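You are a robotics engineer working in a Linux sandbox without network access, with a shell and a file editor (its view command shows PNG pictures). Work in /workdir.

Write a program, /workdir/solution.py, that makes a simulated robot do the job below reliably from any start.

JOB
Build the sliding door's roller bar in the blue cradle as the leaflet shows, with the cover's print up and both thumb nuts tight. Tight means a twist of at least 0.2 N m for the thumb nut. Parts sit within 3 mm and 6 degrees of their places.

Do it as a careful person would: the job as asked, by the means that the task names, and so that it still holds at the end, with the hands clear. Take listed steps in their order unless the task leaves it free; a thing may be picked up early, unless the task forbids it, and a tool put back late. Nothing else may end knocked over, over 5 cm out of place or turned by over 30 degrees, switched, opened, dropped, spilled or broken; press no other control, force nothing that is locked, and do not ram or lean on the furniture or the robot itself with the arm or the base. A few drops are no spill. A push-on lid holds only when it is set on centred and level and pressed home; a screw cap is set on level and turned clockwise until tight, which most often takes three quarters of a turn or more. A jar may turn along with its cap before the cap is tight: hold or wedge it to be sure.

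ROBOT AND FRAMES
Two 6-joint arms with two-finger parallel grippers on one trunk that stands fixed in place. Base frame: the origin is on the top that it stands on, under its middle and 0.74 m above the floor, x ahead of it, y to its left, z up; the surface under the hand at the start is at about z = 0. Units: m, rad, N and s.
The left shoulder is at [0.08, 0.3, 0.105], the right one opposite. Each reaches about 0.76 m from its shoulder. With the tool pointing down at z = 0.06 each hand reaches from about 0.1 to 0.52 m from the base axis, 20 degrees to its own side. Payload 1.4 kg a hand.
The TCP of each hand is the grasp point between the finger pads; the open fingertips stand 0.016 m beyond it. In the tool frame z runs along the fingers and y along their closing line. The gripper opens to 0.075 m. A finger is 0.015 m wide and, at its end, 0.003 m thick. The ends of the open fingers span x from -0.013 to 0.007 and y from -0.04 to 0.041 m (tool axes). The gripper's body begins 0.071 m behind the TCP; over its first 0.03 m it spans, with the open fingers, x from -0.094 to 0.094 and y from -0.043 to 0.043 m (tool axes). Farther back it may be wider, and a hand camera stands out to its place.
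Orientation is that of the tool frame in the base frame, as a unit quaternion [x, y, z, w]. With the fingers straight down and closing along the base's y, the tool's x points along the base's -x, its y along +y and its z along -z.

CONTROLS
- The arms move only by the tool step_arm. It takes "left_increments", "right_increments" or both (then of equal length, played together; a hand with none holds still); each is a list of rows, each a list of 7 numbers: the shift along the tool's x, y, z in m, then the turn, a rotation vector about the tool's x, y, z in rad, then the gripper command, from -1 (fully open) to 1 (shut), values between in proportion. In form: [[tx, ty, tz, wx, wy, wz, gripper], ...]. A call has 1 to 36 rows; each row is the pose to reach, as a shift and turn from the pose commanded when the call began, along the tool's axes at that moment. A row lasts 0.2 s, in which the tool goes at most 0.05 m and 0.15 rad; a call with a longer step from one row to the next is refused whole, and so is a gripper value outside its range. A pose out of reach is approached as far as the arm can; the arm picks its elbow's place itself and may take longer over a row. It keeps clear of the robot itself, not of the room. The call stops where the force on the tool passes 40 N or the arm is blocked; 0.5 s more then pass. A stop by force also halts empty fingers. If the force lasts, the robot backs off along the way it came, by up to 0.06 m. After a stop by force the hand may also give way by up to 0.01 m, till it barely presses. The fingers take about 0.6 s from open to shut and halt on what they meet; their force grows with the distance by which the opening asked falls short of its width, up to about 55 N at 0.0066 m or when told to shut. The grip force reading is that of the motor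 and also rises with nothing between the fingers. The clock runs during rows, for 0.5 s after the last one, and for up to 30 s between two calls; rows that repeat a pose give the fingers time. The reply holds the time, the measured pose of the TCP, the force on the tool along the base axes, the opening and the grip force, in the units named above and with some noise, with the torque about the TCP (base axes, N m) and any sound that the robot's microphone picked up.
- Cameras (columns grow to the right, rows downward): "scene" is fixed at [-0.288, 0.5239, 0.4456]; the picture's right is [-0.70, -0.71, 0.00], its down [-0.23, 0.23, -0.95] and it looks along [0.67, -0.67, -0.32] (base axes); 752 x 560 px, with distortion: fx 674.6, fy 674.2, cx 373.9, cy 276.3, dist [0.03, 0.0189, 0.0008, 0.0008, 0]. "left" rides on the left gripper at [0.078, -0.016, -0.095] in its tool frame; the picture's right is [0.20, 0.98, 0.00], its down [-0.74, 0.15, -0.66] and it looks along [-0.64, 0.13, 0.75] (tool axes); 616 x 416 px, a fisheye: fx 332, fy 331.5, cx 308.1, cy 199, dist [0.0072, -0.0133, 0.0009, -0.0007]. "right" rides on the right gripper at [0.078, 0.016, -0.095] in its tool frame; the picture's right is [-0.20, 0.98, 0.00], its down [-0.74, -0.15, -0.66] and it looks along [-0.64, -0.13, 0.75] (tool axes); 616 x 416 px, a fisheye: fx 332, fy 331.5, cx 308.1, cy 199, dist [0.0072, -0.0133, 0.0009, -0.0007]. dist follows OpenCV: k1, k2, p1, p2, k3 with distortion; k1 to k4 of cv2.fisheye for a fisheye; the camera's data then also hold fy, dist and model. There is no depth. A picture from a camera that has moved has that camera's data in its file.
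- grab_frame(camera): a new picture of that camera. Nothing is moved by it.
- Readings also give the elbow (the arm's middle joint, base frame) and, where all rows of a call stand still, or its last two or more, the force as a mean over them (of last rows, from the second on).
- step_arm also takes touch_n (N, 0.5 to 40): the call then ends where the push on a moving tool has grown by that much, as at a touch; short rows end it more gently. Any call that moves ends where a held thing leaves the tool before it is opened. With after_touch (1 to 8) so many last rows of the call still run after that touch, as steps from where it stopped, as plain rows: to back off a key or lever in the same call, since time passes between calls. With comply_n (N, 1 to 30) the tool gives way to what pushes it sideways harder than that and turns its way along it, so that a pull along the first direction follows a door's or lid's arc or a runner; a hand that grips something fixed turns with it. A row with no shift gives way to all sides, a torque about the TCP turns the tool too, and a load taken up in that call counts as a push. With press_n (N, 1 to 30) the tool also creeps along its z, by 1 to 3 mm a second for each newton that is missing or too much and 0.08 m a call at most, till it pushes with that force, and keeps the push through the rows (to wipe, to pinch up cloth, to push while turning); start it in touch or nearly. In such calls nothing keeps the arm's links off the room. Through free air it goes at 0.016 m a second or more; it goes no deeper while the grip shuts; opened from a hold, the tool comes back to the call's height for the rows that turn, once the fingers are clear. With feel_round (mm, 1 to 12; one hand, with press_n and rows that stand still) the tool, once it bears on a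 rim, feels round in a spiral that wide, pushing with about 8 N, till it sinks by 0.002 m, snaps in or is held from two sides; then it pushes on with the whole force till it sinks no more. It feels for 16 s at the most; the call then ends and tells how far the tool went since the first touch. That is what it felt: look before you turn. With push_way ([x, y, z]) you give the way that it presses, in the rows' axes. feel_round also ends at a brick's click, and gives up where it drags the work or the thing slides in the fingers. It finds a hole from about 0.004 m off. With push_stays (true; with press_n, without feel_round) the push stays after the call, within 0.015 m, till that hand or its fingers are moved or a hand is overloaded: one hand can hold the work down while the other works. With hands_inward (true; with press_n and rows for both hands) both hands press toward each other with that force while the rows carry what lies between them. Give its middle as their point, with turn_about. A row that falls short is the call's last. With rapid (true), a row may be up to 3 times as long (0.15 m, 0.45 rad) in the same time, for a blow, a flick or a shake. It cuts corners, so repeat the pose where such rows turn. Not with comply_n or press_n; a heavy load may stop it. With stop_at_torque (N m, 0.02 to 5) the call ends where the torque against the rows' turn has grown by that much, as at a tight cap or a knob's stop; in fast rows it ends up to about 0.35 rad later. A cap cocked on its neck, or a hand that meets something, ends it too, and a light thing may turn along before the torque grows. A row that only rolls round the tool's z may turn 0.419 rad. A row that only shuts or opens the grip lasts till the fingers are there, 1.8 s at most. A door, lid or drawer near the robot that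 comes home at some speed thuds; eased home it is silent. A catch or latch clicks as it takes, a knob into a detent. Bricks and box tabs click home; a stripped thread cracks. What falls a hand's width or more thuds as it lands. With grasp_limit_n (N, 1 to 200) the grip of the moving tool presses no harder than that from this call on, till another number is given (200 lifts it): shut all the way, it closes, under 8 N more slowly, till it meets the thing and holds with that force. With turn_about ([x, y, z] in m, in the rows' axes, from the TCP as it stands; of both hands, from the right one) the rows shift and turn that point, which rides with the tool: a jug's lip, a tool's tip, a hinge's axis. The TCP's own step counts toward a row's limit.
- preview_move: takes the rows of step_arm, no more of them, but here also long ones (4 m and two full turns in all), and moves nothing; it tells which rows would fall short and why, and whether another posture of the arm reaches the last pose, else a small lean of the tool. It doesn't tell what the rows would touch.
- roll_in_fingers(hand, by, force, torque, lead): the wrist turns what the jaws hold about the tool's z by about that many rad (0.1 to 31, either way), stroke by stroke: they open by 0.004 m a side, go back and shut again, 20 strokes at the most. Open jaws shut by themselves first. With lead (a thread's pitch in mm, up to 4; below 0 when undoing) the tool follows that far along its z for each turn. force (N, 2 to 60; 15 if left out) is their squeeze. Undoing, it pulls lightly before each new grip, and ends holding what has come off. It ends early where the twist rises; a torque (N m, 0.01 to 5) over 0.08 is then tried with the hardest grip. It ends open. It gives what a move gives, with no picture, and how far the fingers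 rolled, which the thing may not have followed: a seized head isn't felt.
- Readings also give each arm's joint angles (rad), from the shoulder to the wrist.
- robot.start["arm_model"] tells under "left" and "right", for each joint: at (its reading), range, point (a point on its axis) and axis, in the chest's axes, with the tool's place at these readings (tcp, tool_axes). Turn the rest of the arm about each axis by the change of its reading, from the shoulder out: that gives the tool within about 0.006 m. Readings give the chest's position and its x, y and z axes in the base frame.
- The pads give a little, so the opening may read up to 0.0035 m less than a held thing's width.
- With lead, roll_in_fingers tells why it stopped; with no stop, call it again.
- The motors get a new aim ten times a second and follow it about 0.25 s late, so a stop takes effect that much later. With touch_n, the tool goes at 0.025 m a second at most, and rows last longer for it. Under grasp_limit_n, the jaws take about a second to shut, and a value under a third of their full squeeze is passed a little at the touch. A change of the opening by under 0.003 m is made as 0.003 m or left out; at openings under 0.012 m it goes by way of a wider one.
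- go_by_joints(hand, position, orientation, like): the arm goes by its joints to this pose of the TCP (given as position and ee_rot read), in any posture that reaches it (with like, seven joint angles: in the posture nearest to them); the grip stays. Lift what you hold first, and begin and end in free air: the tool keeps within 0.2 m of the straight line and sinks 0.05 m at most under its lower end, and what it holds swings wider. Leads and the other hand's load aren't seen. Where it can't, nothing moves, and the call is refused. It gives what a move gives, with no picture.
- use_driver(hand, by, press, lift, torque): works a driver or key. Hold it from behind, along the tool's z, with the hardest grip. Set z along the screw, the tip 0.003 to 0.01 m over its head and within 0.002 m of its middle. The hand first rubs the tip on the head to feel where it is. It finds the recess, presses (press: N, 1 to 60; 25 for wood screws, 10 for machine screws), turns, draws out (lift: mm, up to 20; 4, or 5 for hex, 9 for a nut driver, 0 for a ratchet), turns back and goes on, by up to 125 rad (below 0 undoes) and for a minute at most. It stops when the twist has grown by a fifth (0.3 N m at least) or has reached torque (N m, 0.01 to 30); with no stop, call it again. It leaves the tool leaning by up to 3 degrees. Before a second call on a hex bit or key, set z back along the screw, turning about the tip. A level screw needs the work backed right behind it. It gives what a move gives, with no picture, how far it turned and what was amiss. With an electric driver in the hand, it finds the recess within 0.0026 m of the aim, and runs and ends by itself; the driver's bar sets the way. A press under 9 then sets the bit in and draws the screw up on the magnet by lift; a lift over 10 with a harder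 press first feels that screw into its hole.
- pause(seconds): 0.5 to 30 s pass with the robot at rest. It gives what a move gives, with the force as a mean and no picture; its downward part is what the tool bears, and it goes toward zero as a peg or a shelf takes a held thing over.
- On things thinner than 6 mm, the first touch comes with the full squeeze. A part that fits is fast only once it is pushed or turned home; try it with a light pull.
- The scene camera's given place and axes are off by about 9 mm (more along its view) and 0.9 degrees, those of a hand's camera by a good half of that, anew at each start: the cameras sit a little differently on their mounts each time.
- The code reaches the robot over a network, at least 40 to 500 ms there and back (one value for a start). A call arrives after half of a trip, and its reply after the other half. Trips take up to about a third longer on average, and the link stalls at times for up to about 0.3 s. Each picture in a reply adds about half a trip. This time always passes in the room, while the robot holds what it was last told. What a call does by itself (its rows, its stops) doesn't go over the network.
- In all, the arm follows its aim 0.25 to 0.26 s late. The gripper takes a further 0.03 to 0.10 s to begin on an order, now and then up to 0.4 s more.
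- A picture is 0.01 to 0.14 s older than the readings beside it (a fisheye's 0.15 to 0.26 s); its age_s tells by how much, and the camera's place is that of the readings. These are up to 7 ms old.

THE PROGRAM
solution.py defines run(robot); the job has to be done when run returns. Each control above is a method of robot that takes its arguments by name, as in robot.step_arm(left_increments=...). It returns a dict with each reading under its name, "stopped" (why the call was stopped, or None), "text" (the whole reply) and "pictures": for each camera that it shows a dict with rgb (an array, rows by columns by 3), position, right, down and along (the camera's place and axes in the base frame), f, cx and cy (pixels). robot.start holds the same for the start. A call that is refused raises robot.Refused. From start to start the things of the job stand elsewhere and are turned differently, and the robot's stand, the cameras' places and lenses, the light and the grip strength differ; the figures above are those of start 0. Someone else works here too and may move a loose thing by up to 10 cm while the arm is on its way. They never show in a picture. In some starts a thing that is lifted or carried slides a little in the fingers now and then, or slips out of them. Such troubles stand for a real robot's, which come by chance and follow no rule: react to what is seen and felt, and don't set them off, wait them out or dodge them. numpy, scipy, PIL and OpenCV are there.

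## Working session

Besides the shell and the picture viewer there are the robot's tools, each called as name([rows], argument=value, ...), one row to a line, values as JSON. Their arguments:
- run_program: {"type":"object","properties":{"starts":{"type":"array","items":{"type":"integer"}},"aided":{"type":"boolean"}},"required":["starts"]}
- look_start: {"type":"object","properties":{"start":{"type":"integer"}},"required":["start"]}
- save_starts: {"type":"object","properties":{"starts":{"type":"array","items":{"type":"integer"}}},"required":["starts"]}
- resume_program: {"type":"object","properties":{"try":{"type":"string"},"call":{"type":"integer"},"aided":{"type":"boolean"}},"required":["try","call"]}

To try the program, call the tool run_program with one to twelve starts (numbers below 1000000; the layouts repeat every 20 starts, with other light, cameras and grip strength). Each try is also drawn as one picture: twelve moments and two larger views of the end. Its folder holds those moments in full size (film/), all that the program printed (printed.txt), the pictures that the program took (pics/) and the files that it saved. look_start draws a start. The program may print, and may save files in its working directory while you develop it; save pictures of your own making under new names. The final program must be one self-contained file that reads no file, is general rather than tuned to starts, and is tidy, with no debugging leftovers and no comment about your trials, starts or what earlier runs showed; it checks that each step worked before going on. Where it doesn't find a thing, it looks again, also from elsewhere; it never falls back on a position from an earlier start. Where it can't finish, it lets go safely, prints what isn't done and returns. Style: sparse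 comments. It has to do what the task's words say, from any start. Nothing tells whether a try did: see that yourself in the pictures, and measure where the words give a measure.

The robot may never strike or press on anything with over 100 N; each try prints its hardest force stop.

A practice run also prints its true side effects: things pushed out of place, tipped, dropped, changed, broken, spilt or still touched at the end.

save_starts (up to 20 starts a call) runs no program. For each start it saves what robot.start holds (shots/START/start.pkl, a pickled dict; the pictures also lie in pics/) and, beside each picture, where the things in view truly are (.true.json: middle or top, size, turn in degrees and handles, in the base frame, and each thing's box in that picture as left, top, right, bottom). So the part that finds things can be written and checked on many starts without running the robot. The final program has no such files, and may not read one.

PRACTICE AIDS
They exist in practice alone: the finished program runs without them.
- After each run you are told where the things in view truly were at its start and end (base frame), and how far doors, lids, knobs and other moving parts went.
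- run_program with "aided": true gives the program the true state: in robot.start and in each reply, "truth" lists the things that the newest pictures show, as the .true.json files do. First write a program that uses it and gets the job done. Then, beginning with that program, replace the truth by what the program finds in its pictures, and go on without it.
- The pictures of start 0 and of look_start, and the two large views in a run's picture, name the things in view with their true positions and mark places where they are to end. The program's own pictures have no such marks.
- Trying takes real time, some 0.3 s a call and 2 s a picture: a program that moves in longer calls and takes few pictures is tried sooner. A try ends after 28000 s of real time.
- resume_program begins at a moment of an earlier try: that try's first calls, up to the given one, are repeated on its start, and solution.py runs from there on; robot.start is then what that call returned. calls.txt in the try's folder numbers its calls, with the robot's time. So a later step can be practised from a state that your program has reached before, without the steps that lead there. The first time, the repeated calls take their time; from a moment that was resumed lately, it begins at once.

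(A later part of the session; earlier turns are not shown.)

```bash
cd /workdir; cat src/h_room.py src/i_move.py
```

```text
# ---------------------------------------------------------------- keeping clear

FINE, GRAZE = 2 * MM, np.float32(3 * MM)
FLOOR = tuple(round(n * CELL / FINE) for n in CELLS.shape[:2])


def lattice(x, y, z, step):
    return grid(*[np.linspace(a, b, round((b - a) / step) + 1) for a, b in (x, y, z)]) * MM


FINGER = FINGERS[1].points[(FINGERS[1].points[:, 2] > -0.025) | (np.arange(len(FINGERS[1].points)) % 3 == 0)]
FINGER_SIDES = ConvexHull(FINGER[:, ::2]).equations
BODY = np.vstack([lattice((-75, -5), (-45, 45), (-90, -71), 15), lattice((-70, -6), (-32, 32), (-270, -110), 32)])
BULK = np.vstack([BODY, lattice((-94, -94), (-40, 40), (-200, -80), 20), lattice((0, 104), (-31, 31), (-107, -107), 15),
                  lattice((88, 88), (-31, 31), (-123, -91), 15)])
SLEEVE = ring(45, -35, sides=8)
TRUNK = np.maximum(0.12 * (norm(CELLS) < 0.05),
                   (0.17 - 2.8 * CELLS[..., 0]) * (abs(CELLS - (-0.1, 0, 0)) < (0.125, 0.028, 1)).all(2))


def finger_points(opening):
    half = FINGER + Y * np.asarray(opening)[..., None, None] / 2
    return np.concatenate([half, half * [1, -1, 1]], -2)


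def fine_cell(points):
    index = np.clip((points[..., :2] - CELLS[0, 0, :2] + CELL / 2) / FINE, 0, np.array(FLOOR) - 1).astype(int)
    return index[..., 0], index[..., 1]


def widened(heights, by):
    size = 2 * round(by / FINE) + 1
    return cv2.dilate(heights, cv2.getStructuringElement(cv2.MORPH_ELLIPSE, (size, size)))


class Room:
    """Height maps of what one arm has to keep clear of, with three margins."""

    def __init__(self, scene, arm, without=(), parked=False):
        self.arm = arm
        other, = set(scene.arms) - {arm}
        q = other.park if parked else other.q
        links = other.chain.joints(q)[1]
        hard, clutter = scene.terrain()
        for points, margin in (apply(other.hand_at(q), BULK), 0.035), (np.linspace(links[:-1], links[1:], 12), 0.06):
            taken = np.zeros(CELLS.shape[:2])
            taken[cell_of(points)] = 0.6
            hard = np.maximum(hard, spread_out(taken, margin))
        for foot in arm.chain.foot, other.chain.foot:
            for heights, half in (hard, (0.032, 0.102)), (clutter, (0.042, 0.107)):
                np.maximum(heights, 0.085 * (abs(CELLS - foot)[..., :2] < half).all(2), heights)
        hard, self.leeway = np.maximum(hard, TRUNK).astype(np.float32), scene.leeway()
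        hard, clutter = (cv2.resize(heights, FLOOR[::-1]) for heights in (hard, clutter))
        for thing in scene.things:
            if thing not in without and not thing.holder:
                points = apply(thing.pose, thing.shape.top)
                np.maximum.at(hard, fine_cell(points), points[:, 2].astype(np.float32))
        self.tight = widened(np.where(hard > 0, hard, -GRAZE), 2 * MM)
        self.easy = widened(np.maximum(hard, clutter), 4 * MM)
        self.wide = widened(self.easy, 8 * MM)

    @staticmethod
    def over(heights, points):
        return (points[..., 2] - heights[fine_cell(points)]).min(-1)

    def gap(self, heights, poses, points):
        return self.over(heights, apply(poses, points))

    def bulk(self, q):
        """Points about the hand, the wrist and the forearm, for each posture."""
        links = self.arm.chain.joints(q)[1]
        sleeve = np.concatenate([links[:, 2:5], links[:, 2:4].mean(1)[:, None]], 1)[:, :, None] + SLEEVE
        return np.concatenate([apply(self.arm.hand_at(q), BULK), sleeve.reshape(len(q), -1, 3)], 1)

    def inside(self, points):
        return self.leeway[cell_of(points)].min((-1, -2))

    def airy(self, q):
        """Which postures are well clear of everything."""
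        points = np.concatenate([self.bulk(q), apply(self.arm.hand_at(q), finger_points(OPEN)[::7])], 1)
        return (self.over(self.wide, points) > 0.02) & (self.inside(points) > 0.02) & (self.elbow_room(q, OPEN) > 0)

    def slack(self, hand, width):
        """How much wider than a thing the fingers may open at this pose, up to 35 mm."""
        slacks = np.arange(5, 36) * MM
        own = self.elbow_room(self.arm.posture(hand)[None], width + slacks)
        blocked = np.minimum(self.gap(self.tight, hand, finger_points(width + slacks)), own) < 0
        return slacks[~np.maximum.accumulate(blocked)].max(initial=5 * MM)

    def opening(self, hand, width):
        """The opening that keeps about as far from a thing as from its neighbours."""
        return width + np.clip(0.6 * self.slack(hand, width), 5 * MM, 13 * MM)

    def gape(self, hand, width):
        """The opening that gives the best view of a thing."""
        return width + max(self.slack(hand, width) - 5 * MM, 5 * MM)

    def elbow_room(self, q, opening):
        """How much nearer the hand may come to its own upper arm."""
        _, links, tools = self.arm.chain.joints(q)
        upper, least = links[:, 2:3] - links[:, 1:2], np.inf
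        for points, radius in ((BODY[::2], 0.068), (apply(self.arm.camera, [-0.016 * Z]), 0.06),
                               (finger_points(opening)[..., ::7, :], 0.05)):
            points = apply(tools, points) - links[:, 1:2]
            share = np.clip((points * upper).sum(-1) / (upper * upper).sum(-1), 0, 1)
            least = np.minimum(least, norm(points - share[..., None] * upper).min(-1) - radius)
        return least

    def headroom(self, q, opening):
        """Room for the arm and its load: above the wide map, above the tight one, and from walls."""
        arm, points = self.arm, finger_points(opening)[::2]
        if arm.held:
            outline = np.vstack([arm.held.shape.points, arm.held.shape.face * [1, 1, 0]])
            points = np.vstack([points, apply(arm.held.pose, outline - 0.08 * norm(outline)[:, None] * Z)])
        points = np.concatenate([self.bulk(q), apply(arm.hand_at(q), points)], 1)
        own = 0.015 + 3 * self.elbow_room(q, opening)
        rooms = self.over(self.wide, points), self.over(self.tight, points), self.inside(points[:, ::3])
        return np.minimum(rooms, own)

    def rate(self, poses, grips, widths, lift):
        """For each grip: the least cost of holding a thing so at one of these poses, and that tool pose."""
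        arm, hands = self.arm, poses[:, None] @ grips
        outward = 0.01 * unit((poses[0, :3, 3] - arm.chain.foot) * [1, 1, 0])
        q = arm.posture(np.array([shifted(hands, by) for by in (0, Z * (lift + 0.014), outward)]))
        margin = arm.chain.margin(q).min(0)
        costs, at = np.full(margin.shape, np.inf), np.nonzero(margin > 0.04)
        if len(at[0]):
            low, high, fingers = q[0][at], q[1][at], apply(hands[at], finger_points(widths[at[1]]))
            bulk = self.bulk(low)
            body = np.minimum(self.over(self.easy, bulk) - 3 * MM, self.over(self.wide, self.bulk(high)) - 0.014)
            tight, easy = (np.minimum(self.over(heights, fingers), body) for heights in (self.tight, self.easy))
            own = np.minimum(*[self.elbow_room(postures, widths[at[1]]) for postures in (low, high)])
            rooms = np.c_[easy, own, self.leeway[cell_of(bulk[:, ::3])].min(1)] / MM
            wanting = np.clip(((0, 20, 20, 20) - rooms) / (4, 20, 20, 70), 0, 1)
            costs[at] = (np.where(np.minimum(tight, own) > 0, 0, np.inf) + wanting @ (3, 4, 3, 3.5)
                         + 0.1 / margin[at] + 0.2 * low[:, 5] ** 2 + 0.15 * norm(low - arm.q) ** 0.5)
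        return costs.min(0), hands[costs.argmin(0), range(len(grips))]

    def lifted(self, q, by):
        chain = self.arm.chain
        tool = chain.tool(q)
        up = chain.solve(shifted(tool, Z * by))
        if np.isnan(up).any():
            up = q - np.eye(6)[1] * by / norm(tool[:3, 3] - chain.foot)
        return np.clip(up, *(chain.limits + [0.04, -0.04]).T)

    def detours(self, start, goal):
        """Ways from one posture to another: ever higher, then drawn in, then at random."""
        chain, random = self.arm.chain, np.random.default_rng(0)
        heights = chain.tool(np.array([start, goal]))[:, 2, 3]
        tucked = chain.solve(frame(chain.foot + (0.17, 0, 0.13), DOWN))
        plain = [(pull, height, 0) for pull in (0, 0.4, 0.7, 1) for height in np.arange(0, 0.15, 0.015)]
        wild = np.c_[random.uniform(0, (1, 0.12), (400, 2)), np.linspace(0.3, 1, 400)]
        for pull, height, stray in [*plain, *wild]:
            ends = [self.lifted(q, max(heights.min() + height - z, 0)) for q, z in zip((start, goal), heights)]
            inner = np.array([q + pull * (tucked - q) * [0, 1, 1, 1, 1, 0] for q in ends])
            inner += stray * random.normal(0, (0.35, 0.15, 0.2, 0.2, 0, 0.8), (2, 6))
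            yield np.array([start, ends[0], *np.clip(inner, *(chain.limits + [0.04, -0.04]).T), ends[1], goal])

    def route(self, goal, opening):
        """Postures that lead to the goal; None if there is no way."""
        start, chain = self.arm.q, self.arm.chain
        (first, last), tight, inside = self.headroom(np.array([start, goal]), opening) - 2 * MM
        for corners in self.detours(start, goal) if tight[1] > -0.015 else ():
            way = along(chain, corners, 0.008)
            gone = progress(chain, way)
            wide = np.min([[first], [last]] + 0.5 * np.maximum([gone - 0.02, gone[-1] - gone - 0.02], 0), 0)
            least = np.array(np.broadcast_arrays(np.minimum(wide, 0.012), min(*tight, 0), min(*inside - 0.01, 0.01)))
            if all((self.headroom(way[::step], opening) >= least[:, ::step]).all() for step in (8, 1)):
                return corners


def progress(chain, postures):
    """Way covered at each posture, in metres, with turns counted in."""
    tools = chain.tool(postures)
    steps = np.maximum(norm(np.diff(tools[:, :3, 3], axis=0)), 0.25 * norm(np.diff(postures, axis=0)))
    return np.r_[0, np.cumsum(steps + 1e-9)]


def along(chain, corners, step, ease=0.0):
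    """Postures spaced along the way through the corners, closer at its ends if eased."""
    dense = np.vstack([np.linspace(corners[:-1], corners[1:], 8, axis=1).reshape(-1, 6)])
    way = progress(chain, dense)
    share = np.linspace(0, 1, int(way[-1] / step * (1 + ease / 2)) + 2 + int(3 * ease))
    share += ease * (share ** 2 * (3 - 2 * share) - share)
    return np.array([np.interp(share * way[-1], way, joint) for joint in dense.T]).T


# ---------------------------------------------------------------- grips

PITCHES = np.array([-44, -37, -29, -20, -10, 0, 10, 18, 25, 31, 36, 41, 45, 49]) * DEG
# Where a kind is held: x, y, turn of the closing line, width, height of the fingertips, cost.
HOLDS = {
    "bush": [(0, 0, 0, 14, 5.8, 0)],
    "wheel": [(0, 0, 0, 36, 1.8, 0)],
    "spacer": [(0, 0, 0, 14, 4, 0)],
    "nut": [(0, 0, 0, 26, 4.5, 0)],
    "buffer": [(0, 0, 0, 38, 4, 0), (0, 0, 90, 22, 4, 0)],
    "guide": [(0, 0, 90, 32, 4, 0), (0, -9, 0, 44, 3, 2)],
    "plate": [(0, 0, 0, 4, 6, 0), (0, 0, 90, 16, 6, 4)],
    "cover": [(x, 0, 0, 46, z, abs(x) / 12 + (z > 0)) for x in (0, -20, 20, -40, 40, -60, 60) for z in (-3, 0.9)],
}
Grips = collections.namedtuple("Grips", "poses widths pitches costs")


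def grips_from_above(kind):
    """The tool poses, in the thing's frame, in which an upright part may be held."""
    shape = SHAPES[kind]
    for x, y, turn, width, tips, cost in HOLDS[kind]:
        for yaw, pitch in grid((turn * DEG, (turn + 180) * DEG)[:1 + (shape.turns == 1)], PITCHES):
            axes = spin(Z, yaw) @ spin(Y, -pitch) @ DOWN
            place = np.array([x, y, 0]) * MM - axes @ PAD
            place[2] = tips * MM - (FINGER @ axes[2]).min()
            body = apply(frame(place, axes), BULK)
            above = (abs(body - shape.middle)[:, :2] < shape.size[:2] / 2).all(1)
            if (body[above, 2] > shape.size[2] - 5 * MM).all():
                yield frame(place, axes), width * MM, pitch, cost


def grips_all_round(kind):
    """The same for a toppled part, with the closing line along any of its axes."""
    shape = SHAPES[kind]
    centre = Z * (11.5 * MM if kind == "bush" else shape.middle[2])
    lines = [*spin(X, np.array([90, -90]) * DEG), *spin(Z, np.arange(0, 360 / (shape.turns or 4), 90) * DEG)]
    for line, pitch in itertools.product(lines, np.arange(0, 360, 5) * DEG):
        pose = frame(centre, line @ spin(Y, pitch)) @ frame(-PAD - 2 * MM * Z)
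        least, most = (pinched(shape, inv(pose), grow) for grow in (-MM, 2 * MM))
        if np.ptp(most) < np.ptp(least) + 2 * MM:
            yield pose @ frame(Y * most.mean()), np.ptp(most), pitch, 0


def pinched(shape, pose, grow=0.0):
    """Where along the closing line the fingers meet a shape that has this pose in the tool frame."""
    points = apply(pose, shape.points)
    reached = points[(points[:, ::2] @ FINGER_SIDES[:, :2].T + FINGER_SIDES[:, 2]).max(1) < grow, 1]
    return np.array([reached.min(initial=0), reached.max(initial=0)])


def rake_pose(pitch, roll):
    """The tool with its shut fingertips just behind and below an edge at the origin, to pull along -x."""
    axes, depth = spin(Y, -pitch) @ DOWN @ spin(Z, roll), 4.5 * MM
    tip = np.array([0.6, -2.9 * np.sign(axes[2, 1]), 16]) * MM
    return frame((3 * MM + depth * np.tan(pitch + 8 * DEG), 0, -depth) - axes @ tip, axes)


GRIPS = {kind: Grips(*map(np.array, zip(*grips_from_above(kind)))) for kind in HOLDS}
ALL_ROUND = {kind: Grips(*map(np.array, zip(*grips_all_round(kind)))) for kind in SMALL}
RAKES = np.array([rake_pose(*angles) for angles in grid((40, 46, 52, 58, 63), (-90, 90)) * DEG])


# ---------------------------------------------------------------- moving and looking

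BACK_OFF = np.array([0.010, 0.018, 0.018, 0.018, 0.012, 0.012])
# Where the hand stands to look about: distance from the arm's foot, height, outward lean and roll in degrees.
OUTLOOKS = [(0.16, 0.14, -3), (0.23, 0.19, 15), (0.24, 0.25, 35), (0.36, 0.21, 22), (0.45, 0.17, 28),
            (0.18, 0.13, -5, 100), (0.18, 0.13, -5, -100)]
FIRST_LOOKS = [(12, 0), (12, 1), (12, 2), (55, 2), (55, 1), (55, 0), (30, 1), (5, 0)]


class Mover:
    """Moves the arms by way of their joint angles, making up for friction, and takes pictures."""

    def __init__(self, robot):
        self.robot = robot
        self.arms = [Arm(robot.start, side) for side in ("left", "right")]
        self.scene = Scene(self.arms)
        self.unsure, self.view, self.time = set(self.arms), None, robot.start["time"]

    def call(self, name, **arguments):
        reply = getattr(self.robot, name)(**arguments)
        self.time = reply["time"]
        for arm in self.arms:
            arm.read(reply)
        return reply

    def sync(self, arm):
        """Makes the commanded pose a known one again."""
        if arm in self.unsure:
            tool = arm.chain.tool(arm.q)
            arm.aim = arm.q
            with contextlib.suppress(self.robot.Refused):
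                self.call("go_by_joints", hand=arm.side, position=tool[:3, 3].tolist(),
                          orientation=Rotation.from_matrix(tool[:3, :3]).as_quat().tolist(),
                          like=np.insert(arm.q, 2, 0).tolist())
                self.unsure.discard(arm)

    def send(self, arm, aims, **options):
        """Plays the commanded postures; gives the reason if it was stopped."""
        steps = [arm.aim]
        for aim in aims:
            move = offset(inv(arm.chain.tool(steps[-1])) @ arm.chain.tool(aim))
            steps += list(np.linspace(steps[-1], aim, 2 + int(max(norm(move[:3]) / 0.046, norm(move[3:]) / 0.138)))[1:])
        for first in range(0, len(steps) - 1, 36):
            part = np.array(steps[first:first + 37])
            tools = arm.chain.tool(part)
            rows = [[*offset(pose).tolist(), arm.grip] for pose in inv(tools[0]) @ tools[1:]]
            reply = self.call("step_arm", **{arm.side + "_increments": rows}, **options)
            arm.aim = part[-1]
            if reply["stopped"] or "reach" in reply["text"]:
                self.unsure = set(self.arms)
                dense = along(arm.chain, part, MM)
                nearest = dense[norm(arm.chain.tool(dense)[:, :3, 3] - arm.chain.tool(arm.q)[:3, 3]).argmin()]
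                arm.aim = nearest if "row's line" in reply["text"] else arm.q
                return reply["stopped"] or "out of reach"

    def follow(self, arm, postures, **options):
        """Leads each joint by what it lags, so that the readings pass through the postures."""
        aims = []
        for last, q in zip([arm.q, *postures], postures):
            arm.ways = np.where(abs(q - last) > 1e-4, q > last, arm.ways)
            aims.append(q + arm.lags[arm.ways, range(6)])
        return self.send(arm, aims + [aims[-1]] * 2, **options)

    def set_fingers(self, arm, opening, squeeze=200):
        arm.grip = float(np.clip(1 - 2 * opening / OPEN, -1, 1))
        self.send(arm, [arm.aim] * 2, grasp_limit_n=squeeze)

    def preset(self, arm, opening):
        """Narrows the fingers at once, or has them widen during the next move."""
        if opening < arm.width - 3 * MM:
            self.sync(arm)
            self.set_fingers(arm, opening)
        arm.grip = float(max(1 - 2 * opening / OPEN, -1))

    def trace(self, arm, hands, **options):
        """Takes the tool through these poses; gives the reason if it was stopped."""
        self.sync(arm)
        ways = (np.gradient(arm.posture(hands), axis=0) > 0).astype(int)
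        return self.follow(arm, arm.posture(hands, -arm.lags[ways, range(6)])[1:], **options)

    def relax(self, arm):
        """Takes the push off what the hand bears on."""
        self.sync(arm)
        self.send(arm, [arm.q + arm.lags.mean(0)] * 2)

    def way_to(self, arm, goal):
        self.sync(arm)
        corners = Room(self.scene, arm).route(goal, max(arm.width, OPEN * (1 - arm.grip) / 2))
        return None if corners is None else along(arm.chain, corners, 0.025 if arm.held else 0.032, 0.7)[1:]

    def travel(self, arm, goal):
        way = self.way_to(arm, goal)
        return way is not None and not self.follow(arm, way)

    @staticmethod
    def descent(arm, hand, rise):
        """Postures of a last stretch from above, in which every joint keeps to one way."""
        back = arm.posture(shifted(hand, Z * rise)) - arm.posture(hand)
        ways = (back < 0.003).astype(int)
        ways[1:4] = back[1:4] < 0
        goal = arm.posture(hand, -arm.lags[ways, range(6)])
        extra = np.where(ways, -1, 1) * np.maximum(abs(back), BACK_OFF) - back
        share = np.array([1, 1, 0.85, 0.65, 0.47, 0.32, 0.2, 0.11, 0.04, 0])[:, None]
        return goal + share * back + share ** 2 * extra

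    def arrive(self, arm, hand, rise=0.012, afar=False):
        """Comes down on a pose to within a millimetre or so, and learns the joints' lag."""
        self.sync(arm)
        last = self.descent(arm, hand, rise)
        if arm.chain.margin(last).min() < 0:
            return False
        way = self.way_to(arm, last[0]) if afar else along(arm.chain, np.array([arm.q, last[0]]), 0.012)[1:]
        if way is None or self.follow(arm, [*way, *last[1:]]):
            return False
        arm.lags[arm.ways, range(6)] += 0.8 * np.clip(last[-1] - arm.q, -0.01, 0.01)
        arm.lags = np.clip(arm.lags, LAGS - 0.018, LAGS + 0.018)
        if abs(last[-1] - arm.q).max() > 0.02:
            self.unsure.add(arm)
        return True

    def rise(self, arm, by):
        """Straight up, out of a grip or a seat."""
        hands = shifted(arm.hand(), Z * np.linspace(0, by, 3 + int(by / 0.006))[:, None] ** 1.3 / by ** 0.3)
        postures = arm.posture(hands)
        postures += arm.q - postures[0]
        postures = postures[arm.chain.margin(postures) > 0]
        return len(postures) > 1 and not self.follow(arm, postures[1:])

    def glide(self, arm, hand):
        """A short, straight and slow way to a pose."""
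        way = offset(inv(arm.hand()) @ hand)
        hands = np.array([arm.hand() @ nudge(way * share) for share in np.linspace(0, 1, 12)])
        return arm.chain.margin(arm.posture(hands)).min() > 0 and not self.trace(arm, hands)

    def picture(self, arm):
        return View(self.robot.grab_frame(camera=arm.side)["pictures"][arm.side], arm)

    def look(self, arm):
        self.view = self.picture(arm)
        self.view.classify()
        return self.scene.absorb(self.view)

    @staticmethod
    def outlook(arm, heading, reach, height, lean, roll=0):
        turned = frame(arm.chain.foot, spin(Z, heading * DEG * arm.inward))
        return arm.chain.solve(turned @ frame((reach, 0, height), spin(Y, -lean * DEG) @ DOWN @ spin(Z, roll * DEG)))

    def first_look(self):
        """Each arm draws in and looks over the middle of the table, which also shows up its errors."""
        views = []
        for arm in self.arms:
            self.sync(arm)
            drawn_in = np.r_[arm.q[0], self.outlook(arm, 0, 0.2, 0.15, 5)[1:]]
            self.follow(arm, along(arm.chain, np.array([arm.q, drawn_in]), 0.03, 0.7)[1:])
        for arm in self.arms:
            for k, (heading, level) in enumerate(FIRST_LOOKS):
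                goal = self.outlook(arm, heading, *OUTLOOKS[level])
                goal[4:] += np.array([0.1 * (level == 1), 0.5]) * (-1) ** k
                self.follow(arm, along(arm.chain, np.array([arm.q, goal]), 0.03, 0.7)[1:])
                views.append(self.picture(arm))
        self.scene.settle_in(views)
        self.scene.find_long()
        self.choose_parks()

    def make_way(self, arm):
        """Parks the other arm."""
        other, = set(self.arms) - {arm}
        if norm(other.park - other.q) > 0.1 and not self.travel(other, other.park) and other in self.unsure:
            other.headings = other.headings[1:] or other.headings
            self.choose_parks()

    def choose_parks(self):
        """Each arm parks drawn in, turned as far outward as there is room for."""
        for arm in self.arms:
            options = np.array([self.outlook(arm, heading, 0.16, 0.14, 0) for heading in arm.headings])
            free = np.r_[Room(self.scene, arm).airy(options)[:-1], True].argmax()
            arm.park, arm.headings = options[free], arm.headings[free:]

    def search(self, done, wanted, most=30):
        """Looks about, where most of the wanted ground shows, until done() holds."""
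        if done():
            return True
        wanted, options = wanted[::4, ::4].copy(), []
        for arm, heading, level in itertools.product(self.arms, range(-110, 111, 20), OUTLOOKS):
            q = self.outlook(arm, heading, *level)
            seen = apply(inv(arm.hand_at(q) @ arm.mount()), CELLS[::4, ::4])
            clear = cv2.erode(np.uint8(self.scene.lens[arm].colour_at(seen) != HIDDEN), np.ones((3, 3)))
            options.append((arm, q, clear * np.clip((0.65 - norm(seen)) / 0.3, 0, 1)))
        while not done() and most:
            rooms = {arm: Room(self.scene, arm, parked=True) for arm in self.arms}
            free = [(arm, q, clear) for arm, q, clear in options if rooms[arm].airy(q[None])[0]]
            best = max(free, key=lambda o: (o[2] * wanted).sum() / (3 + norm(o[1] - o[0].q)), default=None)
            if best is None or (best[2] * wanted).sum() < 0.5:
                break
            arm, q, clear = best
            options = [option for option in options if option[1] is not q]
            arm.grip = arm.grip if arm.held else -1.0
            if not Room(self.scene, arm).airy(q[None])[0] or abs(arm.hand_at(q)[1, 3]) < 0.15:
                self.make_way(arm)
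            if self.travel(arm, q):
                self.look(arm)
                self.scene.find_long()
                wanted *= 1 - 0.8 * clear
                most -= 1
        return done()
```

run_program(starts=[240,241,242,243,244,245,246,247,248,249])

```text
start 240: the program ran to its end; ended at 1611 s after 590 calls; force stops 0; side effects: none; picture: runs/043_start240/film.png
truly, at the start (base frame, m): axle plate middle [0.462, 0.161, 0.025], turned 23.0 degrees; flanged bush middle [0.508, -0.205, 0.008], turned 106.0 degrees; grooved wheel middle [0.365, -0.543, 0.006], turned -167.0 degrees; grooved wheel middle [0.301, -0.465, 0.006], turned 160.0 degrees; flanged bush middle [0.491, -0.152, 0.008], turned -21.0 degrees; grooved wheel middle [0.244, -0.164, 0.006], turned -9.0 degrees; flanged bush middle [0.158, -0.021, 0.008], turned -129.0 degrees; grooved wheel middle [0.14, -0.348, 0.006], turned 32.0 degrees; spacer sleeve middle [0.285, 0.104, 0.008], turned 63.0 degrees; end buffer middle [0.217, 0.191, 0.008], turned 30.0 degrees; spacer sleeve middle [0.266, 0.022, 0.008], turned 147.0 degrees; end buffer middle [0.398, 0.21, 0.008], turned -3.0 degrees; track guide middle [0.243, -0.622, 0.008], turned 15.0 degrees; cover plate middle [0.476, -0.42, 0.016], turned -81.0 degrees; thumb nut middle [0.435, -0.199, 0.007], turned 170.0 degrees; thumb nut middle [0.279, -0.521, 0.007], turned 91.0 degrees
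truly, at the end (base frame, m): axle plate middle [0.33, -0.2, 0.042], turned -90.0 degrees; flanged bush middle [0.32, -0.246, 0.036], turned -164.0 degrees; grooved wheel middle [0.32, -0.246, 0.036], turned -91.0 degrees; flanged bush middle [0.32, -0.155, 0.036], turned -129.0 degrees; grooved wheel middle [0.32, -0.155, 0.036], turned -141.0 degrees; grooved wheel middle [0.321, -0.095, 0.036], turned -5.0 degrees; flanged bush middle [0.321, -0.095, 0.036], turned -159.0 degrees; grooved wheel middle [0.32, -0.305, 0.036], turned 3.0 degrees; spacer sleeve middle [0.341, -0.276, 0.036], turned 14.0 degrees; end buffer middle [0.329, -0.342, 0.036], turned -90.0 degrees; spacer sleeve middle [0.342, -0.126, 0.036], turned 133.0 degrees; end buffer middle [0.331, -0.059, 0.036], turned -88.0 degrees; track guide middle [0.321, -0.2, 0.036], turned -91.0 degrees; cover plate middle [0.329, -0.2, 0.046], turned -91.0 degrees; thumb nut middle [0.343, -0.126, 0.055], turned 162.0 degrees; thumb nut middle [0.341, -0.276, 0.055], turned 111.0 degrees
The roller bar is built and both nuts are tight.

start 241: the program ran to its end; ended at 2042 s after 660 calls; force stops 0; side effects: none; picture: runs/043_start241/film.png
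truly, at the start (base frame, m): axle plate middle [0.604, 0.542, 0.033], turned -81.0 degrees; flanged bush middle [0.257, 0.352, 0.008], turned -125.0 degrees; grooved wheel middle [0.344, -0.188, 0.006], turned -52.0 degrees; flanged bush middle [0.532, 0.39, 0.008], turned -13.0 degrees; grooved wheel middle [0.183, 0.288, 0.006], turned 75.0 degrees; flanged bush middle [0.786, 0.188, 0.008], turned 46.0 degrees; grooved wheel middle [0.246, 0.113, 0.006], turned -101.0 degrees; flanged bush middle [0.566, 0.57, 0.008], turned -99.0 degrees; grooved wheel middle [0.104, -0.08, 0.006], turned 139.0 degrees; spacer sleeve middle [0.605, 0.342, 0.008], turned -123.0 degrees; end buffer middle [0.609, 0.529, 0.008], turned -55.0 degrees; spacer sleeve middle [0.459, 0.429, 0.008], turned -153.0 degrees; end buffer middle [0.49, 0.103, 0.008], turned -68.0 degrees; track guide middle [0.424, 0.328, 0.008], turned 50.0 degrees; cover plate middle [0.322, -0.104, 0.016], turned -133.0 degrees; thumb nut middle [0.189, -0.058, 0.007], turned 134.0 degrees
truly, at the end (base frame, m): axle plate middle [0.41, 0.156, 0.042], turned -135.0 degrees; grooved wheel middle [0.328, 0.089, 0.036], turned -23.0 degrees; grooved wheel middle [0.371, 0.131, 0.036], turned 29.0 degrees; grooved wheel middle [0.478, 0.236, 0.036], turned -27.0 degrees; grooved wheel middle [0.434, 0.195, 0.036], turned -146.0 degrees; end buffer middle [0.309, 0.056, 0.036], turned -135.0 degrees; end buffer middle [0.511, 0.255, 0.036], turned 44.0 degrees; track guide middle [0.403, 0.162, 0.036], turned -135.0 degrees; cover plate middle [0.409, 0.156, 0.046], turned -135.0 degrees; thumb nut middle [0.365, 0.094, 0.055], turned 135.0 degrees; thumb nut middle [0.472, 0.2, 0.055], turned -61.0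 degrees; box of wood screws middle [0.269, -0.424, 0.026], turned -126.0 degrees; plate rest middle [0.322, -0.105, 0.007], turned -133.0 degrees
The roller bar is built and both nuts are tight.

start 242: the program ran to its end; ended at 1516 s after 576 calls; force stops 0; side effects: none; picture: runs/043_start242/film.png
truly, at the start (base frame, m): axle plate middle [0.334, 0.41, 0.018], turned 45.0 degrees; flanged bush middle [0.602, 0.297, 0.008], turned 13.0 degrees; grooved wheel middle [0.384, -0.418, 0.006], turned -29.0 degrees; flanged bush middle [0.073, 0.455, 0.008], turned -72.0 degrees; grooved wheel middle [0.402, -0.253, 0.006], turned -40.0 degrees; flanged bush middle [0.429, 0.08, 0.008], turned 8.0 degrees; grooved wheel middle [0.229, -0.049, 0.006], turned -75.0 degrees; flanged bush middle [0.486, 0.093, 0.008], turned -50.0 degrees; grooved wheel middle [0.172, -0.326, 0.006], turned 76.0 degrees; spacer sleeve middle [0.19, 0.243, 0.008], turned 95.0 degrees; end buffer middle [0.298, 0.442, 0.008], turned -135.0 degrees; track guide middle [0.379, -0.172, 0.008], turned 13.0 degrees; cover plate middle [0.485, -0.15, 0.016], turned -87.0 degrees; thumb nut middle [0.212, 0.079, 0.007], turned -22.0 degrees; thumb nut middle [0.307, -0.291, 0.007], turned 13.0 degrees; plate rest middle [0.454, 0.242, 0.007], turned -91.0 degrees
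truly, at the end (base frame, m): axle plate middle [0.33, 0.05, 0.042], turned -90.0 degrees; flanged bush middle [0.32, 0.005, 0.036], turned -47.0 degrees; grooved wheel middle [0.32, 0.094, 0.036], turned 44.0 degrees; grooved wheel middle [0.319, 0.004, 0.036], turned -42.0 degrees; grooved wheel middle [0.321, 0.155, 0.036], turned -31.0 degrees; spacer sleeve middle [0.341, -0.026, 0.036], turned 46.0 degrees; end buffer middle [0.331, 0.192, 0.036], turned 89.0 degrees; track guide middle [0.321, 0.05, 0.036], turned -91.0 degrees; cover plate middle [0.33, 0.049, 0.046], turned -91.0 degrees; thumb nut middle [0.343, 0.125, 0.055], turned -36.0 degrees; plate rest middle [0.454, 0.242, 0.007], turned -91.0 degrees; plate rest middle [0.484, -0.15, 0.007], turned -87.0 degrees
The roller bar is built and both nuts are tight.

start 243: the program ran to its end; ended at 1688 s after 633 calls; force stops 0; side effects: none; picture: runs/043_start243/film.png
truly, at the start (base frame, m): axle plate middle [0.397, 0.214, 0.029], turned 74.0 degrees; flanged bush middle [0.355, 0.093, 0.008], turned -144.0 degrees; grooved wheel middle [0.318, -0.53, 0.006], turned -26.0 degrees; flanged bush middle [0.245, 0.169, 0.008], turned -80.0 degrees; flanged bush middle [0.5, 0.144, 0.008], turned -68.0 degrees; grooved wheel middle [0.415, -0.556, 0.006], turned -61.0 degrees; flanged bush middle [0.394, -0.186, 0.008], turned 110.0 degrees; grooved wheel middle [0.129, -0.439, 0.006], turned -45.0 degrees; end buffer middle [0.249, -0.183, 0.008], turned -58.0 degrees; spacer sleeve middle [0.178, 0.222, 0.008], turned 156.0 degrees; end buffer middle [0.528, -0.139, 0.008], turned -172.0 degrees; track guide middle [0.094, -0.149, 0.008], turned -154.0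 degrees; cover plate middle [0.494, -0.38, 0.016], turned -91.0 degrees; thumb nut middle [0.436, -0.139, 0.007], turned 41.0 degrees; thumb nut middle [0.286, -0.436, 0.007], turned 34.0 degrees; plate rest middle [0.494, -0.38, 0.007], turned -91.0 degrees
truly, at the end (base frame, m): axle plate middle [0.33, -0.15, 0.042], turned -90.0 degrees; grooved wheel middle [0.32, -0.105, 0.036], turned 47.0 degrees; flanged bush middle [0.32, -0.105, 0.036], turned -111.0 degrees; grooved wheel middle [0.321, -0.045, 0.036], turned -105.0 degrees; grooved wheel middle [0.318, -0.256, 0.036], turned -16.0 degrees; flanged bush middle [0.321, -0.045, 0.036], turned 153.0 degrees; grooved wheel middle [0.319, -0.195, 0.036], turned -1.0 degrees; spacer sleeve middle [0.341, -0.225, 0.036], turned -94.0 degrees; end buffer middle [0.329, -0.292, 0.036], turned -90.0 degrees; spacer sleeve middle [0.343, -0.075, 0.036], turned 128.0 degrees; end buffer middle [0.331, -0.008, 0.036], turned -90.0 degrees; track guide middle [0.321, -0.15, 0.036], turned -91.0 degrees; cover plate middle [0.329, -0.149, 0.046], turned -90.0 degrees; thumb nut middle [0.343, -0.075, 0.055], turned 28.0 degrees; thumb nut middle [0.341, -0.225, 0.055], turned 54.0 degrees; plate rest middle [0.494, -0.38, 0.007], turned -91.0 degrees
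The roller bar is built and both nuts are tight.

start 244: the program ran to its end; ended at 1748 s after 622 calls; force stops 0; side effects: none; picture: runs/043_start244/film.png
truly, at the start (base frame, m): axle plate middle [0.413, -0.131, 0.029], turned 82.0 degrees; flanged bush middle [0.085, 0.15, 0.008], turned -162.0 degrees; grooved wheel middle [0.407, -0.482, 0.006], turned -34.0 degrees; grooved wheel middle [0.345, -0.357, 0.006], turned -126.0 degrees; flanged bush middle [0.263, -0.221, 0.008], turned 50.0 degrees; grooved wheel middle [0.343, -0.25, 0.006], turned 31.0 degrees; flanged bush middle [0.141, -0.007, 0.008], turned 20.0 degrees; grooved wheel middle [0.594, -0.269, 0.006], turned -7.0 degrees; spacer sleeve middle [0.404, 0.205, 0.008], turned -50.0 degrees; end buffer middle [0.192, 0.043, 0.008], turned 3.0 degrees; spacer sleeve middle [0.149, 0.17, 0.008], turned 27.0 degrees; end buffer middle [0.154, -0.127, 0.008], turned -147.0 degrees; track guide middle [0.684, -0.41, 0.008], turned 73.0 degrees; cover plate middle [0.643, -0.205, 0.016], turned -45.0 degrees; thumb nut middle [0.685, -0.152, 0.007], turned -50.0 degrees; thumb nut middle [0.459, -0.332, 0.007], turned 154.0 degrees
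truly, at the end (base frame, m): axle plate middle [0.41, -0.155, 0.042], turned -45.0 degrees; grooved wheel middle [0.371, -0.13, 0.036], turned 27.0 degrees; grooved wheel middle [0.434, -0.194, 0.036], turned -96.0 degrees; grooved wheel middle [0.33, -0.087, 0.036], turned 46.0 degrees; grooved wheel middle [0.477, -0.237, 0.036], turned 10.0 degrees; spacer sleeve middle [0.471, -0.201, 0.036], turned 113.0 degrees; end buffer middle [0.509, -0.256, 0.036], turned -46.0 degrees; end buffer middle [0.31, -0.054, 0.036], turned 134.0 degrees; track guide middle [0.404, -0.162, 0.036], turned -46.0 degrees; cover plate middle [0.41, -0.155, 0.046], turned -46.0 degrees; thumb nut middle [0.471, -0.2, 0.055], turned -83.0 degrees; thumb nut middle [0.366, -0.094, 0.055], turned 159.0 degrees; plate rest middle [0.361, 0.078, 0.007], turned -45.0 degrees
The roller bar is built and both nuts are tight.

start 245: the program ran to its end; ended at 1656 s after 617 calls; force stops 0; side effects: none; picture: runs/043_start245/film.png
truly, at the start (base frame, m): axle plate middle [0.412, 0.184, 0.022], turned 145.0 degrees; flanged bush middle [0.451, -0.049, 0.008], turned 9.0 degrees; grooved wheel middle [0.3, -0.354, 0.006], turned -118.0 degrees; flanged bush middle [0.191, -0.03, 0.008], turned 165.0 degrees; grooved wheel middle [0.15, -0.107, 0.006], turned 79.0 degrees; flanged bush middle [0.392, 0.395, 0.008], turned 166.0 degrees; grooved wheel middle [0.241, -0.206, 0.006], turned -94.0 degrees; grooved wheel middle [0.265, -0.434, 0.006], turned -158.0 degrees; end buffer middle [0.095, 0.134, 0.008], turned -91.0 degrees; spacer sleeve middle [0.166, 0.34, 0.008], turned -40.0 degrees; track guide middle [0.251, -0.092, 0.008], turned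 149.0 degrees; cover plate middle [0.48, -0.232, 0.016], turned -102.0 degrees; thumb nut middle [0.392, -0.256, 0.007], turned 34.0 degrees; thumb nut middle [0.372, -0.406, 0.007], turned 42.0 degrees; plate rest middle [0.48, -0.232, 0.007], turned -102.0 degrees; plate rest middle [0.46, 0.15, 0.007], turned -90.0 degrees
truly, at the end (base frame, m): axle plate middle [0.33, -0.05, 0.042], turned -90.0 degrees; flanged bush middle [0.319, -0.095, 0.036], turned 10.0 degrees; grooved wheel middle [0.32, -0.005, 0.036], turned -57.0 degrees; grooved wheel middle [0.321, 0.054, 0.036], turned 139.0 degrees; grooved wheel middle [0.32, -0.095, 0.036], turned -93.0 degrees; grooved wheel middle [0.319, -0.155, 0.036], turned -96.0 degrees; end buffer middle [0.329, -0.192, 0.036], turned -90.0 degrees; track guide middle [0.321, -0.05, 0.036], turned -90.0 degrees; cover plate middle [0.33, -0.049, 0.046], turned -91.0 degrees; thumb nut middle [0.342, -0.125, 0.055], turned 56.0 degrees; thumb nut middle [0.342, 0.025, 0.055], turned 70.0 degrees; plate rest middle [0.46, 0.15, 0.007], turned -90.0 degrees; plate rest middle [0.528, -0.244, 0.007], turned -94.0 degrees
The roller bar is built and both nuts are tight.

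start 246: the program ran to its end; ended at 1555 s after 619 calls; force stops 0; side effects: none; picture: runs/043_start246/film.png
truly, at the start (base frame, m): axle plate middle [0.212, 0.131, 0.031], turned 178.0 degrees; flanged bush middle [0.523, -0.148, 0.008], turned 28.0 degrees; grooved wheel middle [0.202, -0.541, 0.006], turned 135.0 degrees; flanged bush middle [0.613, 0.004, 0.008], turned -64.0 degrees; grooved wheel middle [0.139, -0.401, 0.006], turned 80.0 degrees; grooved wheel middle [0.352, -0.523, 0.006], turned 6.0 degrees; flanged bush middle [0.506, 0.147, 0.008], turned 31.0 degrees; grooved wheel middle [0.18, -0.331, 0.006], turned -157.0 degrees; spacer sleeve middle [0.483, 0.095, 0.008], turned -100.0 degrees; end buffer middle [0.446, -0.229, 0.008], turned -104.0 degrees; spacer sleeve middle [0.254, -0.116, 0.008], turned -38.0 degrees; end buffer middle [0.17, 0.123, 0.008], turned -44.0 degrees; track guide middle [0.236, -0.167, 0.008], turned 172.0 degrees; cover plate middle [0.48, -0.42, 0.016], turned -98.0 degrees; thumb nut middle [0.393, -0.367, 0.007], turned -149.0 degrees; thumb nut middle [0.294, -0.468, 0.007], turned -4.0 degrees
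truly, at the end (base frame, m): axle plate middle [0.33, -0.25, 0.042], turned -90.0 degrees; grooved wheel middle [0.32, -0.205, 0.036], turned -136.0 degrees; grooved wheel middle [0.319, -0.355, 0.036], turned 108.0 degrees; flanged bush middle [0.32, -0.145, 0.036], turned 29.0 degrees; grooved wheel middle [0.32, -0.145, 0.036], turned 65.0 degrees; flanged bush middle [0.32, -0.205, 0.036], turned -77.0 degrees; grooved wheel middle [0.319, -0.295, 0.036], turned -159.0 degrees; spacer sleeve middle [0.341, -0.326, 0.036], turned 169.0 degrees; end buffer middle [0.331, -0.109, 0.036], turned -90.0 degrees; spacer sleeve middle [0.342, -0.176, 0.036], turned -57.0 degrees; end buffer middle [0.328, -0.392, 0.036], turned 90.0 degrees; track guide middle [0.321, -0.25, 0.036], turned -91.0 degrees; cover plate middle [0.329, -0.251, 0.046], turned -91.0 degrees; thumb nut middle [0.341, -0.325, 0.055], turned -179.0 degrees; thumb nut middle [0.343, -0.175, 0.055], turned 71.0 degrees; plate rest middle [0.481, -0.42, 0.007], turned -99.0 degrees
The roller bar is built and both nuts are tight.

start 247: the program ran to its end; ended at 1632 s after 640 calls; force stops 0; side effects: none; picture: runs/043_start247/film.png
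truly, at the start (base frame, m): axle plate middle [0.28, -0.239, 0.026], turned 133.0 degrees; flanged bush middle [0.205, -0.067, 0.008], turned -8.0 degrees; grooved wheel middle [0.524, -0.497, 0.006], turned 128.0 degrees; flanged bush middle [0.322, -0.144, 0.008], turned 64.0 degrees; grooved wheel middle [0.671, -0.407, 0.006], turned 123.0 degrees; flanged bush middle [0.215, -0.206, 0.008], turned 111.0 degrees; grooved wheel middle [0.493, -0.141, 0.006], turned -168.0 degrees; flanged bush middle [0.17, 0.113, 0.008], turned 2.0 degrees; grooved wheel middle [0.343, -0.449, 0.006], turned -142.0 degrees; spacer sleeve middle [0.376, 0.188, 0.008], turned -153.0 degrees; end buffer middle [0.277, -0.174, 0.008], turned -65.0 degrees; spacer sleeve middle [0.192, -0.007, 0.008], turned 96.0 degrees; end buffer middle [-0.004, -0.175, 0.008], turned -125.0 degrees; track guide middle [0.502, -0.404, 0.008], turned 78.0 degrees; cover plate middle [0.645, -0.167, 0.016], turned -41.0 degrees; thumb nut middle [0.585, -0.293, 0.007], turned 153.0 degrees
truly, at the end (base frame, m): axle plate middle [0.41, -0.156, 0.042], turned -45.0 degrees; flanged bush middle [0.329, -0.088, 0.036], turned 32.0 degrees; grooved wheel middle [0.434, -0.195, 0.036], turned 170.0 degrees; flanged bush middle [0.477, -0.237, 0.036], turned -44.0 degrees; grooved wheel middle [0.477, -0.237, 0.036], turned 118.0 degrees; flanged bush middle [0.371, -0.131, 0.036], turned 135.0 degrees; grooved wheel middle [0.371, -0.13, 0.036], turned -155.0 degrees; flanged bush middle [0.435, -0.195, 0.036], turned -61.0 degrees; grooved wheel middle [0.33, -0.087, 0.036], turned -84.0 degrees; spacer sleeve middle [0.471, -0.201, 0.036], turned 157.0 degrees; end buffer middle [0.31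, -0.054, 0.036], turned -47.0 degrees; spacer sleeve middle [0.366, -0.094, 0.036], turned 48.0 degrees; end buffer middle [0.51, -0.256, 0.036], turned -45.0 degrees; track guide middle [0.403, -0.162, 0.036], turned -45.0 degrees; cover plate middle [0.409, -0.156, 0.046], turned -45.0 degrees; thumb nut middle [0.471, -0.201, 0.055], turned -175.0 degrees
The roller bar is built and both nuts are tight.

start 248: the program ran to its end; ended at 1426 s after 559 calls; force stops 0; side effects: none; picture: runs/043_start248/film.png
truly, at the start (base frame, m): axle plate middle [0.256, -0.111, 0.023], turned 102.0 degrees; flanged bush middle [0.352, 0.151, 0.008], turned -47.0 degrees; grooved wheel middle [0.275, -0.479, 0.006], turned 93.0 degrees; flanged bush middle [0.101, 0.025, 0.008], turned -108.0 degrees; grooved wheel middle [0.206, -0.365, 0.006], turned -42.0 degrees; flanged bush middle [0.502, 0.108, 0.008], turned 171.0 degrees; grooved wheel middle [0.233, -0.28, 0.006], turned -169.0 degrees; grooved wheel middle [0.369, -0.681, 0.006], turned 71.0 degrees; spacer sleeve middle [0.115, 0.169, 0.008], turned 171.0 degrees; end buffer middle [0.396, 0.002, 0.008], turned -178.0 degrees; end buffer middle [0.407, 0.191, 0.008], turned 114.0 degrees; track guide middle [0.182, -0.606, 0.008], turned -105.0 degrees; cover plate middle [0.442, -0.329, 0.016], turned -95.0 degrees; thumb nut middle [0.175, -0.42, 0.007], turned 11.0 degrees; thumb nut middle [0.361, -0.614, 0.007], turned 16.0 degrees; plate rest middle [0.442, -0.329, 0.007], turned -95.0 degrees
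truly, at the end (base frame, m): axle plate middle [0.33, -0.25, 0.042], turned -90.0 degrees; flanged bush middle [0.32, -0.204, 0.036], turned -61.0 degrees; grooved wheel middle [0.319, -0.294, 0.036], turned 139.0 degrees; grooved wheel middle [0.32, -0.204, 0.036], turned 33.0 degrees; grooved wheel middle [0.321, -0.145, 0.036], turned -139.0 degrees; flanged bush middle [0.321, -0.145, 0.036], turned 164.0 degrees; grooved wheel middle [0.319, -0.354, 0.036], turned 104.0 degrees; spacer sleeve middle [0.341, -0.325, 0.036], turned 23.0 degrees; end buffer middle [0.329, -0.392, 0.036], turned 89.0 degrees; spacer sleeve middle [0.343, -0.175, 0.036], turned 172.0 degrees; end buffer middle [0.332, -0.107, 0.036], turned 89.0 degrees; track guide middle [0.321, -0.249, 0.036], turned -91.0 degrees; cover plate middle [0.33, -0.251, 0.046], turned -90.0 degrees; thumb nut middle [0.341, -0.325, 0.055], turned 29.0 degrees; thumb nut middle [0.343, -0.175, 0.055], turned 44.0 degrees; plate rest middle [0.442, -0.329, 0.007], turned -95.0 degrees
The roller bar is built and both nuts are tight.

start 249: the program ran to its end; ended at 1558 s after 604 calls; force stops 0; side effects: none; picture: runs/043_start249/film.png
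truly, at the start (base frame, m): axle plate middle [0.385, 0.456, 0.018], turned -132.0 degrees; flanged bush middle [0.63, 0.561, 0.008], turned 98.0 degrees; flanged bush middle [0.361, 0.343, 0.008], turned 167.0 degrees; grooved wheel middle [0.094, 0.084, 0.006], turned -17.0 degrees; flanged bush middle [0.211, 0.308, 0.008], turned 70.0 degrees; grooved wheel middle [0.305, -0.12, 0.006], turned 49.0 degrees; flanged bush middle [0.635, 0.501, 0.008], turned 174.0 degrees; grooved wheel middle [0.159, 0.059, 0.006], turned -130.0 degrees; spacer sleeve middle [0.519, 0.381, 0.008], turned -99.0 degrees; end buffer middle [0.674, 0.402, 0.008], turned 81.0 degrees; spacer sleeve middle [0.576, 0.165, 0.008], turned -82.0 degrees; end buffer middle [0.428, 0.612, 0.008], turned 100.0 degrees; track guide middle [0.449, 0.188, 0.008], turned -167.0 degrees; cover plate middle [0.29, -0.007, 0.016], turned -135.0 degrees; thumb nut middle [0.147, 0.228, 0.007], turned 167.0 degrees; thumb nut middle [0.201, 0.252, 0.007], turned 60.0 degrees
truly, at the end (base frame, m): axle plate middle [0.339, 0.226, 0.042], turned -135.0 degrees; grooved wheel middle [0.365, 0.265, 0.036], turned -163.0 degrees; grooved wheel middle [0.3, 0.202, 0.036], turned 42.0 degrees; grooved wheel middle [0.258, 0.16, 0.036], turned 91.0 degrees; grooved wheel middle [0.408, 0.307, 0.036], turned -72.0 degrees; end buffer middle [0.238, 0.126, 0.036], turned 45.0 degrees; end buffer middle [0.441, 0.325, 0.036], turned 45.0 degrees; track guide middle [0.333, 0.232, 0.036], turned -136.0 degrees; cover plate middle [0.338, 0.226, 0.046], turned -136.0 degrees; thumb nut middle [0.295, 0.165, 0.055], turned -157.0 degrees; thumb nut middle [0.401, 0.27, 0.055], turned 80.0 degrees;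 box of wood screws middle [0.198, -0.354, 0.026], turned -126.0 degrees; plate rest middle [0.29, -0.007, 0.007], turned -135.0 degrees
The roller bar is built and both nuts are tight.
```

```bash
cd /workdir; cp solution.py bak/solution_043.py; ls runs/043_start245; wc -l runs/043_start245/calls.txt; sed -n 1,5p runs/043_start245/calls.txt | cut -c1-200; cat dev/sheet.py; cat dev/fd.py; cat dev/sk.sh; python3 dev/fd.py runs/043_*
```

```text
calls.txt
film
film.png
pics
printed.txt
solution.py
617 runs/043_start245/calls.txt
1 0.8 s go_by_joints
2 4.3 s step_arm
3 5.2 s go_by_joints
4 8.7 s step_arm
5 11.6 s step_arm
"""sheet.py run from to [cols] [w] -> /tmp/m.png"""
import sys,glob,cv2,numpy as np,os
from PIL import Image
r,a,b=sys.argv[1],int(sys.argv[2]),int(sys.argv[3]); C=int(sys.argv[4]) if len(sys.argv)>4 else 4; W=int(sys.argv[5]) if len(sys.argv)>5 else 400
ims=[]
for f in sorted(glob.glob(r+'/pics/*.png'),key=lambda f:int(os.path.basename(f).split('_')[0])):
    n=os.path.basename(f)[:-4]
    if a<=int(n.split('_')[0])<=b:
        im=cv2.resize(np.array(Image.open(f).convert('RGB')),(W,W*416//616),interpolation=cv2.INTER_AREA); cv2.putText(im,n,(3,16),0,.55,(255,255,0),2); ims.append(im)
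ims+=[ims[0]*0]*(-len(ims)%C); Image.fromarray(np.vstack([np.hstack(ims[i:i+C]) for i in range(0,len(ims),C)])).save('/tmp/m.png')
"""fd.py runs... : last film frame, with what differs from the first in magenta -> /tmp/m.png"""
import sys,glob,cv2,numpy as np
from PIL import Image
ims=[]
for r in sys.argv[1:]:
    f=sorted(glob.glob(r+'/film/*.png')); a,b=(np.array(Image.open(x).convert('RGB')) for x in(f[0],f[-1]))
    d=abs(cv2.GaussianBlur(a,(0,0),1.2).astype(int)-cv2.GaussianBlur(b,(0,0),1.2)).max(2)>28; b[d]=(b[d]*.35+np.array([165,0,165])).astype(np.uint8)
    b=cv2.resize(b,(270,200),interpolation=cv2.INTER_AREA); cv2.putText(b,r.split('start')[1],(3,16),0,.55,(255,255,0),2); ims.append(b)
ims+=[ims[0]*0]*(-len(ims)%5); Image.fromarray(np.vstack([np.hstack(ims[i:i+5]) for i in range(0,len(ims),5)])).save('/tmp/m.png')
#!/bin/bash
# sk.sh run from to : skeleton of the log between calls
awk -v a=$2 -v b=$3 '{if(match($0,/#[0-9]+/)) c=substr($0,RSTART+1,RLENGTH-1)+0; if(c>=a&&c<=b) print}' runs/$1/log.txt | grep -v "travel.*True\|arrive.*True\|-> True\|-> None $\|hover\|touch_n" | grep -v "look .*#[0-9]* jump \[[^]]*\]\( slid [^]]*\]\)\?$" | sed 's/jump \[[^]]*\]//; s/slid \[[^]]*\]//; s/  */ /g; s/ -> {[^}]*}//' | cut -c1-${W:-120} | uniq | head -${N:-40}
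```

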